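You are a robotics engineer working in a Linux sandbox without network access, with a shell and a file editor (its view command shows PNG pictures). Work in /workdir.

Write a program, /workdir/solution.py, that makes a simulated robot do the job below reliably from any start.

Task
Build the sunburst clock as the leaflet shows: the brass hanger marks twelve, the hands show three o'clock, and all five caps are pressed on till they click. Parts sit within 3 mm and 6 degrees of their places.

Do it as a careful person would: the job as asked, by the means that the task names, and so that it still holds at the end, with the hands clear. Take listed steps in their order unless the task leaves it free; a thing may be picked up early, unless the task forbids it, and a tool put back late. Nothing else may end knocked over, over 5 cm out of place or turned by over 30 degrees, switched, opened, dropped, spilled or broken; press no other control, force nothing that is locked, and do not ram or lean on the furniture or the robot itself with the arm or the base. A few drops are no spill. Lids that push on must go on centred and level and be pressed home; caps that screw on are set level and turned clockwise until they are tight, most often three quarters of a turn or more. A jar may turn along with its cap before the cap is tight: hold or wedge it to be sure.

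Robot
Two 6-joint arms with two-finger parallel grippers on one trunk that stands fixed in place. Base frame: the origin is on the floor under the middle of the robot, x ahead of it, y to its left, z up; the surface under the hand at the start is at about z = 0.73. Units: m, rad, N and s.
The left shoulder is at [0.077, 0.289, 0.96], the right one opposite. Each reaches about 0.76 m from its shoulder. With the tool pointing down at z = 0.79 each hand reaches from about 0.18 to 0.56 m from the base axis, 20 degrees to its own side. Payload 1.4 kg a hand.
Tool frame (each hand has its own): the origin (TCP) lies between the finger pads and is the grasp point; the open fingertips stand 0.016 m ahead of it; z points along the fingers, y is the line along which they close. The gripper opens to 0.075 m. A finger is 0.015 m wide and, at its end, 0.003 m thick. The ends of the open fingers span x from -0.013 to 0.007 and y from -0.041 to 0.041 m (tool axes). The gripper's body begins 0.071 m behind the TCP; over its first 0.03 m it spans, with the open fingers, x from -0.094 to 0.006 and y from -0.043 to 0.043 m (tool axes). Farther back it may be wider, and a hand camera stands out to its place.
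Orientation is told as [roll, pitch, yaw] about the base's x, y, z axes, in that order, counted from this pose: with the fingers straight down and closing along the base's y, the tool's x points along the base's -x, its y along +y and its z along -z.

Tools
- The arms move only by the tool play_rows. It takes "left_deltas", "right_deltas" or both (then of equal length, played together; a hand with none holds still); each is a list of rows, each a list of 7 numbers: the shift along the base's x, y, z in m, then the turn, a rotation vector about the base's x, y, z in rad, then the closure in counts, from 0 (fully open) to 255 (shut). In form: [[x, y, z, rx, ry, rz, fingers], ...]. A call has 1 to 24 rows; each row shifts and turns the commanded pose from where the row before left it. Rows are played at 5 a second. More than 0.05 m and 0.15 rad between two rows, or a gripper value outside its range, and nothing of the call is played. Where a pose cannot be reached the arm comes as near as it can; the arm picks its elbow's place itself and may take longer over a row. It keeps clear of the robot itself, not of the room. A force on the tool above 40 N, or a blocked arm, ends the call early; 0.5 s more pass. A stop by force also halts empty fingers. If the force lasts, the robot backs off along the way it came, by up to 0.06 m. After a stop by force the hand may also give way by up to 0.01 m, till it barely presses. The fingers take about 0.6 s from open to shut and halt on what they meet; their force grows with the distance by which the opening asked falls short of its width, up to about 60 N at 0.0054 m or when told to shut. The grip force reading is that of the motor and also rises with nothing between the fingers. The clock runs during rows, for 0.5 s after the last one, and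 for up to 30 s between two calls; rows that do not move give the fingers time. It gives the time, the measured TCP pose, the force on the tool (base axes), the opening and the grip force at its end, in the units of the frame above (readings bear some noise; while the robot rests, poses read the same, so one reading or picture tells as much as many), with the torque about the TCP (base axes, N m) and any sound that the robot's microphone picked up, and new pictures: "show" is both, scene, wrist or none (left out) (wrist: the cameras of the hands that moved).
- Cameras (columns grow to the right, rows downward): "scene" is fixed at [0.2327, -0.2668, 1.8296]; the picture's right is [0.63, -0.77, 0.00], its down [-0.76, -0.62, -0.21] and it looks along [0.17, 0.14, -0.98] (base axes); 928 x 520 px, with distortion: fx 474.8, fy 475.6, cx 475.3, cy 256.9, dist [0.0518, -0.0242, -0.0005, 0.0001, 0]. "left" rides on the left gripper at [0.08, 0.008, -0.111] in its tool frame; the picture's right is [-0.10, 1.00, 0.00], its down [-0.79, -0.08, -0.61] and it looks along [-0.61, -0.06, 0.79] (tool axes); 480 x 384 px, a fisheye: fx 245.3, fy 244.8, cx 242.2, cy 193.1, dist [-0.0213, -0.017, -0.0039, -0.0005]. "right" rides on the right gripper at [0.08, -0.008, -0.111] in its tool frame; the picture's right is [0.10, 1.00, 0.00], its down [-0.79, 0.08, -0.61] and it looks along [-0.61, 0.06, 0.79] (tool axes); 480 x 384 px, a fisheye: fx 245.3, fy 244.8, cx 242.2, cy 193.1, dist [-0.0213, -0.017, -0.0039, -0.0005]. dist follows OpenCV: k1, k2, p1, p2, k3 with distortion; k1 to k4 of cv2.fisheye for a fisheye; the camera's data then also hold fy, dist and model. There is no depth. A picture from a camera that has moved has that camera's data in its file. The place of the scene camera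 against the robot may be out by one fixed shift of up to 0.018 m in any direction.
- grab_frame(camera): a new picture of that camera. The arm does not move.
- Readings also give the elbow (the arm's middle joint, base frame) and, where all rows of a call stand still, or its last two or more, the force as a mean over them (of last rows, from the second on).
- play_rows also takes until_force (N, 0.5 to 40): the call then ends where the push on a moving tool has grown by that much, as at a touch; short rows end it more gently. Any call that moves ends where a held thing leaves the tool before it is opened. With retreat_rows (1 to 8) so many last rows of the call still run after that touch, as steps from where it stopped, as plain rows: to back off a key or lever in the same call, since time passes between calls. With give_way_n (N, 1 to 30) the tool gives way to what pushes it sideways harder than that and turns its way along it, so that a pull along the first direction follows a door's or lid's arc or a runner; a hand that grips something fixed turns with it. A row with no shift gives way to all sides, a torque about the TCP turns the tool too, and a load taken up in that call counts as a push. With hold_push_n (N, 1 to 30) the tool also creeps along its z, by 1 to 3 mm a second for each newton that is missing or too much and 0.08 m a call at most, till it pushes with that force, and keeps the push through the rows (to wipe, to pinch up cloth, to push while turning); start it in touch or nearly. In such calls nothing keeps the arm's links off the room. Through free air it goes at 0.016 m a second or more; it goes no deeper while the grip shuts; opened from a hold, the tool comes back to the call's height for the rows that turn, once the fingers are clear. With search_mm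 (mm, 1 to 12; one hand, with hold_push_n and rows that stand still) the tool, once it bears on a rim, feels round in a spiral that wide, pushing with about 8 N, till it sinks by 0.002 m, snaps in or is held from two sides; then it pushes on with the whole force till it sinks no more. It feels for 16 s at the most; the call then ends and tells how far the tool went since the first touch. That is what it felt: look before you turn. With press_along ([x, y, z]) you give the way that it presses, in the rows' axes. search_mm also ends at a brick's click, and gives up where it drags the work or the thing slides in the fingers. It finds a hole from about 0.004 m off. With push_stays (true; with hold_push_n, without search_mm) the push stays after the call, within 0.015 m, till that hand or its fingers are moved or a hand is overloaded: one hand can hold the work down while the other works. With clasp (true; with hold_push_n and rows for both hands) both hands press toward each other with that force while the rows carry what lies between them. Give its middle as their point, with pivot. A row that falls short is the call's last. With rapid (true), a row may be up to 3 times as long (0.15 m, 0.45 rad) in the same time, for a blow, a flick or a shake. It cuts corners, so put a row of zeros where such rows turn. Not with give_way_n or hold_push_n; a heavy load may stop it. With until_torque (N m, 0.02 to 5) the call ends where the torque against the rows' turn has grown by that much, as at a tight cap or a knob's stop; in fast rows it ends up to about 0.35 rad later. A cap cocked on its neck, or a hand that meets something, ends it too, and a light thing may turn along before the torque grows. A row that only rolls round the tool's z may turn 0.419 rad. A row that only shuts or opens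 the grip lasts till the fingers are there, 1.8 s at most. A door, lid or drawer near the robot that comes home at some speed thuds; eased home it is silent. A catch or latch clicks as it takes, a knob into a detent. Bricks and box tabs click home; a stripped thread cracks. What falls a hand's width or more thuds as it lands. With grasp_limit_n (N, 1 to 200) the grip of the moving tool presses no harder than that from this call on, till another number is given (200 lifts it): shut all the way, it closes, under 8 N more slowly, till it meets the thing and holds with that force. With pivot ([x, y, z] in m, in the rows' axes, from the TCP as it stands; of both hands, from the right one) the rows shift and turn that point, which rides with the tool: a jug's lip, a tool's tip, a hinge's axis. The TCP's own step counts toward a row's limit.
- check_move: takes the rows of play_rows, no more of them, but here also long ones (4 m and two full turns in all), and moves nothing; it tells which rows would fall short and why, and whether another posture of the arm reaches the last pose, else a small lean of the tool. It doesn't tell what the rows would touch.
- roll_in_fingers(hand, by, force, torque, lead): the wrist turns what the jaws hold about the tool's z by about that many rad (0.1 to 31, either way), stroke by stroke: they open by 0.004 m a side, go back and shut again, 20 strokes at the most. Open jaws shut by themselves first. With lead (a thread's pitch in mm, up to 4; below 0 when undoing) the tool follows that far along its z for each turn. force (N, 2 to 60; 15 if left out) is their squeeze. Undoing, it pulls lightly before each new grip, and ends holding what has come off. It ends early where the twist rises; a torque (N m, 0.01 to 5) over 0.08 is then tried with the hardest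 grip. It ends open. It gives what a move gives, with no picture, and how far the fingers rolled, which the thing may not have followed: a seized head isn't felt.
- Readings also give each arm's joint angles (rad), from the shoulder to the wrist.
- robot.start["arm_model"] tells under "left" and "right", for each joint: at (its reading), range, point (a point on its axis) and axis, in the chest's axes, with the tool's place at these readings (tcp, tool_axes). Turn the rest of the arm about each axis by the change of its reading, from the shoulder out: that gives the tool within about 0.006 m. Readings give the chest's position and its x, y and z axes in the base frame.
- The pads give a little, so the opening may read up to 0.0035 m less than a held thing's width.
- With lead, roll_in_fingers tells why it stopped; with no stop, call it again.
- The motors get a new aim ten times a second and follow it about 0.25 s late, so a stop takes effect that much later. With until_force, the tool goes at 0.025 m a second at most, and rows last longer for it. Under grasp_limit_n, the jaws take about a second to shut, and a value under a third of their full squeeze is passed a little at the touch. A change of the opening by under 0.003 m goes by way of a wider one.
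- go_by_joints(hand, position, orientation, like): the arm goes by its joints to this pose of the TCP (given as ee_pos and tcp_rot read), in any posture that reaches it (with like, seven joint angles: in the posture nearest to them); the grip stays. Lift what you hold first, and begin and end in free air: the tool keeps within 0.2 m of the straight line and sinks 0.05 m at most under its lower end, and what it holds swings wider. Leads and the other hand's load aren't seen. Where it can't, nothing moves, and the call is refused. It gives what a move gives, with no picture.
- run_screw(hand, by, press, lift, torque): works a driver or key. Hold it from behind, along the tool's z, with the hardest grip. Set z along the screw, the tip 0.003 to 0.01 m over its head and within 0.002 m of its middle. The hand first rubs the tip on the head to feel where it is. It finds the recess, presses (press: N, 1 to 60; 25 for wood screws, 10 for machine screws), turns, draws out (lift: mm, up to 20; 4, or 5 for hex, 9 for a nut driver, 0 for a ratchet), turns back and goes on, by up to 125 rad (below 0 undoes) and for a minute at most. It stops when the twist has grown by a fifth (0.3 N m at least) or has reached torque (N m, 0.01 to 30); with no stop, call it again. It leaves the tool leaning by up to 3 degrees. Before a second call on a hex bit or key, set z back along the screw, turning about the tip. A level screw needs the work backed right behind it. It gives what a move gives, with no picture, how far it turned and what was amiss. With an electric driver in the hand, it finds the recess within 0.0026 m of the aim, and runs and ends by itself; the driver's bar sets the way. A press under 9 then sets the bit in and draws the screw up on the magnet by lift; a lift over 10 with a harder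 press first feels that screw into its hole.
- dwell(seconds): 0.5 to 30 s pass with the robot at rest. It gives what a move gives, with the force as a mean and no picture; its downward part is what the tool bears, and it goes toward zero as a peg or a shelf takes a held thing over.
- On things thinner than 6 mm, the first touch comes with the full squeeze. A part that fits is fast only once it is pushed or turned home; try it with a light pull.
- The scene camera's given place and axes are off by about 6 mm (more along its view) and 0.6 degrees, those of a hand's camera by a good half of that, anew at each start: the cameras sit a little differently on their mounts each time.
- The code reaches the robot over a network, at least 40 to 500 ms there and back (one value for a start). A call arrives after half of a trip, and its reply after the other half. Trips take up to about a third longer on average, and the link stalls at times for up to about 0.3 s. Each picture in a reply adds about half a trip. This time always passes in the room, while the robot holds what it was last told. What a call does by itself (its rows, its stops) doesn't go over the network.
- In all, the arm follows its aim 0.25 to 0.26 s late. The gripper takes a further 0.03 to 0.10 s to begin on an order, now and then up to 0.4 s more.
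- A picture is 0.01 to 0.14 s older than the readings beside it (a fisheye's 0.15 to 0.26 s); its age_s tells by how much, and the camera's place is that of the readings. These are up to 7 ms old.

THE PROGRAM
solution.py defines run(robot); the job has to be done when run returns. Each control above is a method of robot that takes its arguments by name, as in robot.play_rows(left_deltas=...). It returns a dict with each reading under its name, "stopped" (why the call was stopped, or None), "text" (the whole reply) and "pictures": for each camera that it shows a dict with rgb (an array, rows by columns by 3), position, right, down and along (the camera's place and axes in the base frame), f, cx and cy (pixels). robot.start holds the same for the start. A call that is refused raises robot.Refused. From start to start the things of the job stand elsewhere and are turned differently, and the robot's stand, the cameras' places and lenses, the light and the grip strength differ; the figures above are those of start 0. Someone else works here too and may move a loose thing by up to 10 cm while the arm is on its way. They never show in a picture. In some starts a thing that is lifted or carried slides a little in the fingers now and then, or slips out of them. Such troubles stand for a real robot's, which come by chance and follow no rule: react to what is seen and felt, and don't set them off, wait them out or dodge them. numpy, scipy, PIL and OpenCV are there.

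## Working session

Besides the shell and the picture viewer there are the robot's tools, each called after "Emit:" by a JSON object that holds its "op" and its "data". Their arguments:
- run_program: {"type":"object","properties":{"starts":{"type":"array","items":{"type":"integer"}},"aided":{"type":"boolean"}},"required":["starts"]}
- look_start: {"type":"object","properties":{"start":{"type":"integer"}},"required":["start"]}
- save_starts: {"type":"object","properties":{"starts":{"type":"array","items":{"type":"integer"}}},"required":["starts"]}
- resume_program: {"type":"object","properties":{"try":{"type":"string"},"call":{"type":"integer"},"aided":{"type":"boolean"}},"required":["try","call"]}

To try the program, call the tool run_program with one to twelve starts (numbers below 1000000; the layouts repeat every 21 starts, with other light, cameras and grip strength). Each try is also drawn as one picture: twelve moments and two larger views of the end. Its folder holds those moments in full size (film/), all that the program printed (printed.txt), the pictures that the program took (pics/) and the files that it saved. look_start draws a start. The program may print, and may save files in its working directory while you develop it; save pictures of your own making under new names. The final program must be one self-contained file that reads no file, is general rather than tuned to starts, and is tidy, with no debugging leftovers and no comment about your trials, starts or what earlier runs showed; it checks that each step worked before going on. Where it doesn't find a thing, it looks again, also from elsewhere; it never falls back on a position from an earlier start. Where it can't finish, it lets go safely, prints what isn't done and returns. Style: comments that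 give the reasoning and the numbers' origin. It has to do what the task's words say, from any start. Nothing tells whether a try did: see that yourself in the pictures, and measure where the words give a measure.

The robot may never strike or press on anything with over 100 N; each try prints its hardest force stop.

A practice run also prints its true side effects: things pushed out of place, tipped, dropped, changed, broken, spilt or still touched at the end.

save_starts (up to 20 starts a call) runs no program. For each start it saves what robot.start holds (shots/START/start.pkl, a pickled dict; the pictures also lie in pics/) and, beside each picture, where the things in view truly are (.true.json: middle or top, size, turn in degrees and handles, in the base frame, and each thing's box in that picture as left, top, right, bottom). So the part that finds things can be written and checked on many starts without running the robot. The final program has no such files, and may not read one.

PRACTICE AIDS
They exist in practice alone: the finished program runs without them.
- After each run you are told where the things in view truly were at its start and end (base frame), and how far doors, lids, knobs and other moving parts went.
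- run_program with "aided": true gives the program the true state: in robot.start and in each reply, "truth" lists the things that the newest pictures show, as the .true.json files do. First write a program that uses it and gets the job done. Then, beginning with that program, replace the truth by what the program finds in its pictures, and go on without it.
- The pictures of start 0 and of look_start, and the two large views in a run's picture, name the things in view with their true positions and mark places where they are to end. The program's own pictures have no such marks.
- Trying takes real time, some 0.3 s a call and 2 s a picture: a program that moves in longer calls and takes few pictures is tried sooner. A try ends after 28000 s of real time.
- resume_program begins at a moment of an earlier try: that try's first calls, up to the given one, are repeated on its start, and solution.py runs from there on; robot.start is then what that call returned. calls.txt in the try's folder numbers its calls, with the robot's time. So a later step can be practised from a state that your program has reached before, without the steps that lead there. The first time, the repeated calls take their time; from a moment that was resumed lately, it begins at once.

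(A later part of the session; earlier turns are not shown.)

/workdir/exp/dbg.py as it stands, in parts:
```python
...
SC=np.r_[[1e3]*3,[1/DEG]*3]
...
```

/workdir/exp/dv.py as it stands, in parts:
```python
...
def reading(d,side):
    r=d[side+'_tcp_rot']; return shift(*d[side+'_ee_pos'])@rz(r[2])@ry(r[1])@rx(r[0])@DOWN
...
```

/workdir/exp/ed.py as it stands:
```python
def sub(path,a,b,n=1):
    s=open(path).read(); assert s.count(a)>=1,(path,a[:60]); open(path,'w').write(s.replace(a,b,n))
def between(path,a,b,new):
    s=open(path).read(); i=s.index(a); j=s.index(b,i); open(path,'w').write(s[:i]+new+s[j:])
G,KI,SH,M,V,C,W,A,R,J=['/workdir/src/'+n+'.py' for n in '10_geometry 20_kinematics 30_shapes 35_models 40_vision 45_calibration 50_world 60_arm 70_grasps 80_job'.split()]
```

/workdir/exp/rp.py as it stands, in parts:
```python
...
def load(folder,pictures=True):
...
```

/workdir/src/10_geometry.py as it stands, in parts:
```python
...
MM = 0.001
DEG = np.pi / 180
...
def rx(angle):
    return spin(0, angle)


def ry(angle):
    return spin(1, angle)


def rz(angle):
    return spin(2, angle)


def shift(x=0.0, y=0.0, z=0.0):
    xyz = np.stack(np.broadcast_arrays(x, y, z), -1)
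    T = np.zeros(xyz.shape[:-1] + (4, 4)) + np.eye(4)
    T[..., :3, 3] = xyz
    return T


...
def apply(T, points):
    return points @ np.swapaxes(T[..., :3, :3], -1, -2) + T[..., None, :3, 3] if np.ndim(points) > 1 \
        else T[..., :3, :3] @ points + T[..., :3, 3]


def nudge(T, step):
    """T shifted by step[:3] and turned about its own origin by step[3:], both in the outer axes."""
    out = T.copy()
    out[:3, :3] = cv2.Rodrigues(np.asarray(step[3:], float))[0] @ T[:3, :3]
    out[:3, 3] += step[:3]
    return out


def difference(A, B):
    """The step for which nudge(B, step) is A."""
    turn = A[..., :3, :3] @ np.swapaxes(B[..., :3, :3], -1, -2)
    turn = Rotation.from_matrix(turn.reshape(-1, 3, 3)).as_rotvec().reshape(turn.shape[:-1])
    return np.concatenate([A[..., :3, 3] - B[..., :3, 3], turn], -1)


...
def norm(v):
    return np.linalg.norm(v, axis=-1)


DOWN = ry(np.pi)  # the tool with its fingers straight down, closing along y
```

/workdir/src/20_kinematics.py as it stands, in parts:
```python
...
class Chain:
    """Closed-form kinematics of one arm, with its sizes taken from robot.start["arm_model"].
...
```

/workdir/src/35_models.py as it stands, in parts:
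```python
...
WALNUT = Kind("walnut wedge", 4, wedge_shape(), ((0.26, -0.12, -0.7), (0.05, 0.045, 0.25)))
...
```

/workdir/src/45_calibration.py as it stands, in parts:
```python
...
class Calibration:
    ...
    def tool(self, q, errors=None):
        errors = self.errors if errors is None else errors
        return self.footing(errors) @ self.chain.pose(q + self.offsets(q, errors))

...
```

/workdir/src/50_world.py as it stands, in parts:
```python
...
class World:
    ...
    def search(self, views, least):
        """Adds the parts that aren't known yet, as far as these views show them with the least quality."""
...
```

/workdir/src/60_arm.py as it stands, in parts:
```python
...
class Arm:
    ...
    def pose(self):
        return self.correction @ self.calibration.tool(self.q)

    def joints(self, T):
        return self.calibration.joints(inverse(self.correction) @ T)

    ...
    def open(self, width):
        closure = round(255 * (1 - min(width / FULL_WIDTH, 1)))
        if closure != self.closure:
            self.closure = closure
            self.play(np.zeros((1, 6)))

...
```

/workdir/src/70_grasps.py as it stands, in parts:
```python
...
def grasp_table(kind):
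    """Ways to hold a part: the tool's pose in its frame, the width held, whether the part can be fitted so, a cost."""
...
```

```bash
cd /workdir; sort -k4 -n /tmp/mem.log | tail -1
grep -h -E " drop |FIT (maple|walnut)" runs/019_start{3,24,4}/log.txt | cut -c1-70 | awk '{printf "%s ", ($2=="FIT")? "\n" $3 " " $6 ":" : $5}' ; echo; grep -E -A9 "DRAG" runs/019_start5/log.txt | head -11 | cut -c1-150; cd exp; OMP_NUM_THREADS=1 python3 - <<'E'
from j1 import *
np.set_printoptions(precision=1,suppress=True,linewidth=200)
L=rp.load('/workdir/runs/019_start5',False); c=Chain(L[0][2],'right')
i0=[i for i,(n,k,r) in enumerate(L[1:],1) if isinstance(r,dict) and r.get('stopped')][0]
for i in range(i0-4,i0+1):
    n,k,r=L[i]
    if n=='play_rows': R=np.array(k['right_deltas']); print(i,len(R),R[:,:6].sum(0)*SC,np.array(r['right_ee_pos'])*1e3,c.joints(reading(r,'right'))/DEG,r['right_ft_force'])
print(R[:,:6]*SC)
E
```

```text
00:22:52 Mem: 3984 1705 2099 13 408 2278 0.20 0.34 0.27 2/174 6480

maple 4: 0.0 
maple 1: 0.0 
walnut 5: 0.0 
walnut 2: 0.0 
maple 7: 0.0 
maple 10: 0.0 
walnut 8: 0.0 
walnut 11: 0.0 
maple 7: 0.0 
walnut 8: 0.0 
106|231 DRAG maple wedge [ 687.7 -549.1  736.7] [-38.9  38.9   0. ] 0.0 1.85
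110|243     look 0.54 27 [-1.5 -1.3  0.1 -0.   0.1 -0.2]
110|243    seen maple wedge 0.6 [-0.1 -0.1 -0.   0.7  0.4  0.5]
110|243       miss [ -1.2   1.  -10.6]
111|246       miss [-0.5 -0.3 -3.7]
112|249       miss [ 0.9 -0.3  0.4]
115|256 TROUBLE the right arm stopped: stopped in row 5 (right hand): the arm was blocked (hand on something outside); the commanded pose is now the m
119|260     look 0.52 24 [-0.9 -0.5 -0.1 -0.   0.1 -0. ]
119|260 DRAG maple wedge [ 687.7 -549.3  736.5] [-24.9  60.1   0. ] 0.0 1.88
123|274     look 0.71 18 [ 0.2  2.1 -0.4  0.2  0.   0.1]
123|274    seen maple wedge 0.71 [ 0.8  0.6 -0.8  0.7 -0.3  0.7]
111 7 [ 1.   1.2 -2.6  0.4  0.7  0. ] [ 679.1 -548.2  756.6] [-26.4  74.5  37.7  25.6  -3.1  85.7] [-2.6, 1.2, 0.7]
112 7 [-0.4 -0.3 -1.5 -0.4 -0.5 -0.1] [ 677.8 -548.2  752.2] [-26.4  74.5  38.9  24.3  -2.8  85.7] [-3.9, 2.1, 1.4]
113 4 [ -2.4  -1.1 -11.8   1.1   0.9   0.9] [ 678.3 -549.   749. ] [-26.6  75.6  37.5  24.9  -3.6  85.4] [-7.9, 4.5, 2.8]
114 10 [-49.7  21.  -73.6   2.8  12.5  -0.2] [ 677.5 -547.8  745.3] [-26.5  75.8  37.6  24.7  -3.5  85.3] [-5.1, 3.0, 10.1]
115 5 [ -6.4  19.5 -10.8   2.5   1.8   2.2] [ 683.8 -547.4  751.2] [-26.4  75.8  37.7  22.7  -4.   85.2] [4.2, -2.1, 0.1]
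[[-0.4  9.1 -4.2  0.9  0.3  1.1]
 [-2.3  4.2 -2.7  0.6  0.6  0.5]
 [-2.5  4.2 -2.6  0.6  0.6  0.4]
 [-1.2  2.  -1.3  0.3  0.3  0.2]
 [ 0.   0.   0.   0.   0.   0. ]]
```

```bash
cd /workdir/exp; ls -l --time-style=+%T ../runs/019_start{2,7,24}/log.txt | awk '{print $6}' | xargs; OMP_NUM_THREADS=1 python3 - <<'E'
from j1 import *
np.set_printoptions(precision=1,suppress=True,linewidth=200)
out=[]
for n0 in (1,4,5,16,10,19,12):
    L=rp.load(f'/workdir/runs/019_start{n0}',False); ch={s:Chain(L[0][2],s) for s in('left','right')}; cmd={}; last=L[0][2]
    for i,(n,k,r) in enumerate(L[1:],1):
        if n=='go_by_joints': o=k['orientation']; cmd[k['hand']]=shift(*k['position'])@rz(o[2])@ry(o[1])@rx(o[0])@DOWN
        elif n=='play_rows':
            s='left' if 'left_deltas' in k else 'right'
            if cmd.get(s) is not None:
                for row in k[s+'_deltas']: cmd[s]=nudge(cmd[s],np.array(row[:6]))
                ref=reading(last if r['stopped'] else r,s); d=difference(cmd[s],ref)*SC
                if norm(d[:3])>35: out.append((bool(r['stopped']),norm(d[:3]),norm(d[3:]),*abs(ch[s].joints(cmd[s])-ch[s].joints(ref))[1:5]/DEG,len(k[s+'_deltas']),r[s+'_ft_force'][2],n0,i))
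            if r['stopped'] or 'out of reach' in r['text']: cmd[s]=None
        if n!='grab_frame': last=r
O=np.array(out)
ok=O[O[:,0]==0]; st=O[O[:,0]==1]
print(ok[np.argsort(-ok[:,1])][:5]); print(ok[np.argsort(-ok[:,2])][:2]); print(st[np.argsort(st[:,1])][:4]); print(st[np.argsort(st[:,2])][:2]); print(ok[ok[:,-2]==4])
E
grep -E "DRAG|dragged" ../runs/019_start4/log.txt
```

```text
00:28:13 00:38:11 01:06:03
[[  0.  114.7  16.6   4.8   2.2   9.7   0.8   5.   10.1  19.  101. ]
 [  0.  110.9  15.9   4.5   2.7   8.3   3.    5.   10.3   4.  220. ]
 [  0.  108.4  15.5   4.3   3.    7.7   3.5   5.   10.8   4.  231. ]
 [  0.  108.4  15.6   4.4   2.7   8.    3.6   5.   10.9  12.  257. ]
 [  0.  104.4  14.2   4.2   2.8   7.    1.5  11.   10.5  10.  189. ]]
[[  0.  114.7  16.6   4.8   2.2   9.7   0.8   5.   10.1  19.  101. ]
 [  0.  110.9  15.9   4.5   2.7   8.3   3.    5.   10.3   4.  220. ]]
[[  1.   97.7  13.4   4.3   2.8   6.2   2.2  10.   -0.8   5.  235. ]
 [  1.   99.2  13.5   4.4   2.8   6.2   1.9  10.   -0.1   5.  126. ]
 [  1.  100.4  13.7   4.4   2.8   6.3   2.1  10.   -1.    5.  214. ]
 [  1.  100.4  13.7   4.4   2.8   6.3   2.   10.    0.1   5.  194. ]]
[[  1.   97.7  13.4   4.3   2.8   6.2   2.2  10.   -0.8   5.  235. ]
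 [  1.   99.2  13.5   4.4   2.8   6.2   1.9  10.   -0.1   5.  126. ]]
[[  0.   95.3  13.6   3.7   2.7   7.    2.   10.    9.4   4.  219. ]
 [  0.  110.9  15.9   4.5   2.7   8.3   3.    5.   10.3   4.  220. ]
 [  0.   83.1  14.3   1.7   2.6   9.8   2.2  13.    2.9   4.  221. ]
 [  0.   90.2  13.    3.8   2.1   6.9   1.9  10.    8.6   4.  230. ]
 [  0.  108.4  15.5   4.3   3.    7.7   3.5   5.   10.8   4.  231. ]
 [  0.   80.7  13.8   2.    2.3   9.4   2.   13.    2.1   4.  232. ]]
211|434 DRAG walnut wedge [665.1 -22.5 736.2] [-19.1  46.2   0. ] 0.0 1.73
221|462    dragged [-17.1  55.3 -13.3]
224|468 DRAG walnut wedge [664.9 -22.4 737.4] [-19.1  46.2   0. ] 0.0 1.74
232|486    dragged [-16.6  59.9 -12.8]
```

```bash
cd /workdir
for n in 3 24 1 5 16 4 2 7 10 19 9 12; do d=runs/019_start$n; echo -n "$n: $(ls -tr --time-style=+%H:%M -l $d/pics | awk 'NR==2{print $6}')-$(ls -l --time-style=+%H:%M $d/log.txt | awk '{print $6}') $(ls $d/pics | grep -c png); "; done; echo; for n in 24 12 7 4; do echo == $n; grep -E "PICK|gripped|TROUBLE" runs/019_start$n/log.txt | grep -B2 -E "TROUBLE (the fingers|.*left the tool|there)" | grep -v "^--" | sed 's/the right arm stopped: stopped in//; s/ wedge//' | cut -c1-108 | head -17; done
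```

```text
3: 00:00-00:29 75; 24: 00:00-00:38 109; 1: 00:00-00:24 71; 5: 00:00-00:30 69; 16: 00:00-00:27 70; 4: 00:00-00:31 77; 2: 00:00-00:28 55; 7: 00:00-01:06 141; 10: 00:00-00:25 70; 19: 00:00-00:24 56; 9: 00:00-00:24 71; 12: 00:00-00:33 78; 
== 24
233|441 PICK walnut [ 539.3 -616.3  736.6] right cost 2.35 direct fine lean 28.0 turn 0.0 w 37.0 51.0
241|461    gripped 0.0 [-1.4  0.1 -1.7]
241|461 TROUBLE the fingers missed the walnut
261|498 PICK walnut [419.1  80.7 745.5] right cost 1.58 direct fine lean 22.0 turn 0.0 w 40.0 54.0
271|522    gripped 0.0 [ 0.7 -0.1 -0.2]
271|522 TROUBLE the fingers missed the walnut
278|536 PICK walnut [377.7 137.7 746. ] right cost 1.74 direct fine lean 22.0 turn 0.0 w 40.0 54.0
290|565    gripped 0.0 [-1.  -1.8 -4.9]
290|565 TROUBLE the fingers missed the walnut
304|592    gripped 42.6 [ 2.6 -1.1  1.3]
312|605 PICK walnut [399.3  81.4 745.5] right cost 1.56 direct fine lean 22.0 turn 0.0 w 40.0 54.0
324|633 TROUBLE  row 1 (right hand): the held thing left the tool; the commanded pose is now the measured on
328|637 PICK walnut [398.  165.5 746.1] right cost 2.64 direct fine lean 28.0 turn 0.0 w 37.0 51.0
335|652    gripped 13.3 [ 0.8 -0.5 -0.2]
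335|652 TROUBLE the fingers missed the walnut
386|768    gripped 41.2 [ 2.  -1.4  3.5]
394|782 PICK walnut [ 436.  -458.3  745.5] right cost 0.94 direct fine lean 15.0 turn 0.0 w 40.0 54.0
== 12
154|310 PICK maple [677.8  51.2 737.4] left cost 15.76   lean 41.03 turn -30.0 w 42.18 56.18
166|342    gripped 0.0 [-2.9  1.8 -6.9]
166|342 TROUBLE the fingers missed the maple
261|523 PICK maple [696.3  60.7 739. ] left cost 11.1   lean 45.86 turn -15.0 w 33.76 47.76
272|551    gripped 0.0 [ 0.9 -0.5  0. ]
272|551 TROUBLE the fingers missed the maple
291|593    gripped 43.7 [ 1.1 -0.5  1.9]
299|606 PICK maple [ 464.2 -519.7  745.5] right cost 0.8 direct fine lean 7.0 turn 0.0 w 43.0 57.0
310|634 TROUBLE the fingers didn't get down beside the maple
313|637 PICK maple [ 465.3 -519.2  746.2] right cost 1.74 direct fine lean 22.0 turn 0.0 w 40.0 54.0
321|654 TROUBLE  row 1 (right hand): the held thing left the tool; the commanded pose is now the measured on
== 7
46|75 PICK padauk [ 514.2 -617.   740.5] right cost 8.57   lean 45.0 turn 30.0 w 43.43 57.43
53|101    gripped 0.0 [ 3.  -1.5  5.1]
53|101 TROUBLE the fingers missed the padauk
== 4
46|90 PICK padauk [ 680.4 -482.6  736.2] right cost 7.99   lean 40.0 turn -15.0 w 33.76 47.76
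52|114    gripped 29.8 [ 1.3 -1.4  3.3]
54|116 TROUBLE there is no room to put down the padauk
59|126 PICK padauk [ 676.5 -482.2  738.2] right cost 7.24   lean 40.0 turn -15.0 w 33.76 47.76
68|144    gripped 28.8 [1.1 0.9 1.8]
70|146 TROUBLE there is no room to put down the padauk
```

```bash
cd /workdir; python3 - <<'E'
import re,glob
for f in sorted(glob.glob('runs/019_start*/log.txt')):
    t=open(f).read().split('PICK')[1:]
    for b in t:
        h=b.split('\n')[0]
        if 'fine' in h and ('maple' in h or 'walnut' in h):
            g=re.search(r'gripped (\S+) (\[.*\])',b); s=re.search(r'seen \w+ wedge (\S+) (\[.*\])',b); l=re.search(r'load \S+ (\S+) \d+ (\[.*\])',b)
            print(f[14:16],h[1:7],re.search(r'\[.*\]',h)[0][-6:-1],re.search(r'lean \S+',h)[0],re.search(r' w \S+',h)[0],'seen z',s and s[2].strip('[]').split()[2],'grip',g and g[1],g and g[2].strip('[]').split()[2],l and l[2].replace('  ',' '), 'SLIP' if 'left the tool' in b else '')
E
cd exp; python3 - <<'E'
from dv import *
t=grasp_table(WALNUT)
for p,w in list(zip(t.pose[t.fine],t.width[t.fine]))[:7]: print('%.0f'%(np.arcsin(p[0,2])/DEG),'%.0f'%(w*1e3),apply(p,np.array([(7,0,16),(-5.2,0,16)])*MM)[:,::2].ravel()*1e3,end=' | ')
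E
```

```text
12 maple  745.5 lean 7.0  w 43.0 seen z 0.8 grip None None None 
12 maple  746.2 lean 22.0  w 40.0 seen z -0.6 grip None None None SLIP
24 maple  735.9 lean 0.0  w 43.0 seen z 0.9 grip 42.0 0.3 [-0.1 -0.1 -0.  0.1 0.1 0.1] 
24 maple  746.2 lean 7.0  w 43.0 seen z 0.2 grip 41.8 0.7 [-0.3 0.  0. -0.2 -0.1 0. ] 
24 maple  745.5 lean 7.0  w 43.0 seen z 0.9 grip 41.2 0.8 [ 0. -0.1 -0. -0.2 0.1 -0.1] 
24 walnut 737.  lean 7.0  w 43.0 seen z 1.6 grip None None None 
24 walnut 743.2 lean 7.0  w 43.0 seen z 0.6 grip 41.5 0. [-0.2 -0.1 -0. -1.3 -3.5 -0.2] 
24 walnut 736.6 lean 28.0  w 37.0 seen z -0.6 grip 0.0 -1.7 None 
24 walnut 745.5 lean 22.0  w 40.0 seen z 0.6 grip 0.0 -0.2 None 
24 walnut 745.6 lean 0.0  w 43.0 seen z 0.5 grip None None None 
24 walnut 746.  lean 22.0  w 40.0 seen z 0.2 grip 0.0 -4.9 None 
24 walnut 746.4 lean 28.0  w 37.0 seen z -0.9 grip None None None 
24 walnut 745.6 lean 7.0  w 43.0 seen z -0.3 grip 42.6 1.3 [-1.2 0.3 0.1 0.1 0.3 -1.8] 
24 walnut 745.5 lean 22.0  w 40.0 seen z 1.3 grip None None None SLIP
24 walnut 746.1 lean 28.0  w 37.0 seen z 0.4 grip 13.3 -0.2 None 
24 walnut 746.6 lean 28.0  w 37.0 seen z -2.5 grip None None None 
24 walnut 736.2 lean 15.0  w 40.0 seen z 1.6 grip 41.2 3.5 [-2.7 0.2 0.8 0.1 0.1 0.4] 
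24 walnut 745.5 lean 15.0  w 40.0 seen z 0.3 grip None None None SLIP
24 walnut 745.2 lean 15.0  w 40.0 seen z 0.3 grip 42.6 1.2 [ 0. -0.3 0.  0.3 -1.5 -1.5] 
3/ maple  736.5 lean 0.0  w 43.0 seen z 0.9 grip 42.9 0.4 [ 0.  0.1 -0.  0.5 -0.3 -0.4] 
3/ maple  745.7 lean 7.0  w 43.0 seen z 1. grip 41.8 0.3 [-0.4 0.3 -0. -0.2 -0.2 -0.2] 
3/ maple  745.5 lean 7.0  w 43.0 seen z 0.7 grip 41.8 1.9 [-0.9 -0.3 0.1 -0.1 -0.4 -1.4] 
3/ walnut 736.7 lean 7.0  w 43.0 seen z 1.3 grip 42.1 4.7 [-1. -0.  0.  0.2 -0.3 1.4] 
3/ walnut 745.5 lean 0.0  w 43.0 seen z 0.1 grip 42.4 0.8 [-0.2 0.3 -0.  0.1 -0.1 -0.4] 
3/ walnut 743.2 lean 7.0  w 43.0 seen z 1.4 grip 41.0 1.2 [-0.4 -0.1 0.  1.7 2.8 0.6] 
4/ maple  745.5 lean 0.0  w 43.0 seen z 0.7 grip 42.6 1.3 [-0.4 -0. -0.  0.1 -0.2 0.9] 
4/ walnut 746.  lean 7.0  w 43.0 seen z -0.2 grip 40.3 0.8 [-0.7 0.1 0.1 0. -0.1 0. ] 
-26 40 [-24.26  13.35 -13.3    8.  ] | -15 43 [-16.32  11.16  -4.53   8.  ] | -7 43 [-15.63   9.49  -3.52   8.  ] | 0 43 [-15.38   8.    -3.18   8.  ] | 7 43 [-13.93   8.    -1.82   9.49] | 15 40 [-12.56   8.    -0.77  11.16] | 22 40 [-11.72   8.    -0.41  12.57] | 
```

```bash
cd /workdir && ls && ls runs | tail -30 && wc -l src/*.py
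```

```text
exp
pics
runs
shots
solution.py
src
start0
view
011_start9
012_start1
012_start19
013_start3
014_start3
014_start4
015_start24
015_start3
015_start45
016_start24
016_start3
016_start45
016_start7
017_start24
017_start45
017_start66
018_start24
018_start3
019_start1
019_start10
019_start12
019_start16
019_start19
019_start2
019_start24
019_start3
019_start4
019_start5
019_start7
019_start9
   87 src/10_geometry.py
   54 src/20_kinematics.py
   93 src/30_shapes.py
  115 src/35_models.py
  126 src/40_vision.py
  149 src/45_calibration.py
  302 src/50_world.py
  178 src/60_arm.py
  146 src/70_grasps.py
  588 src/80_job.py
 1838 total
```

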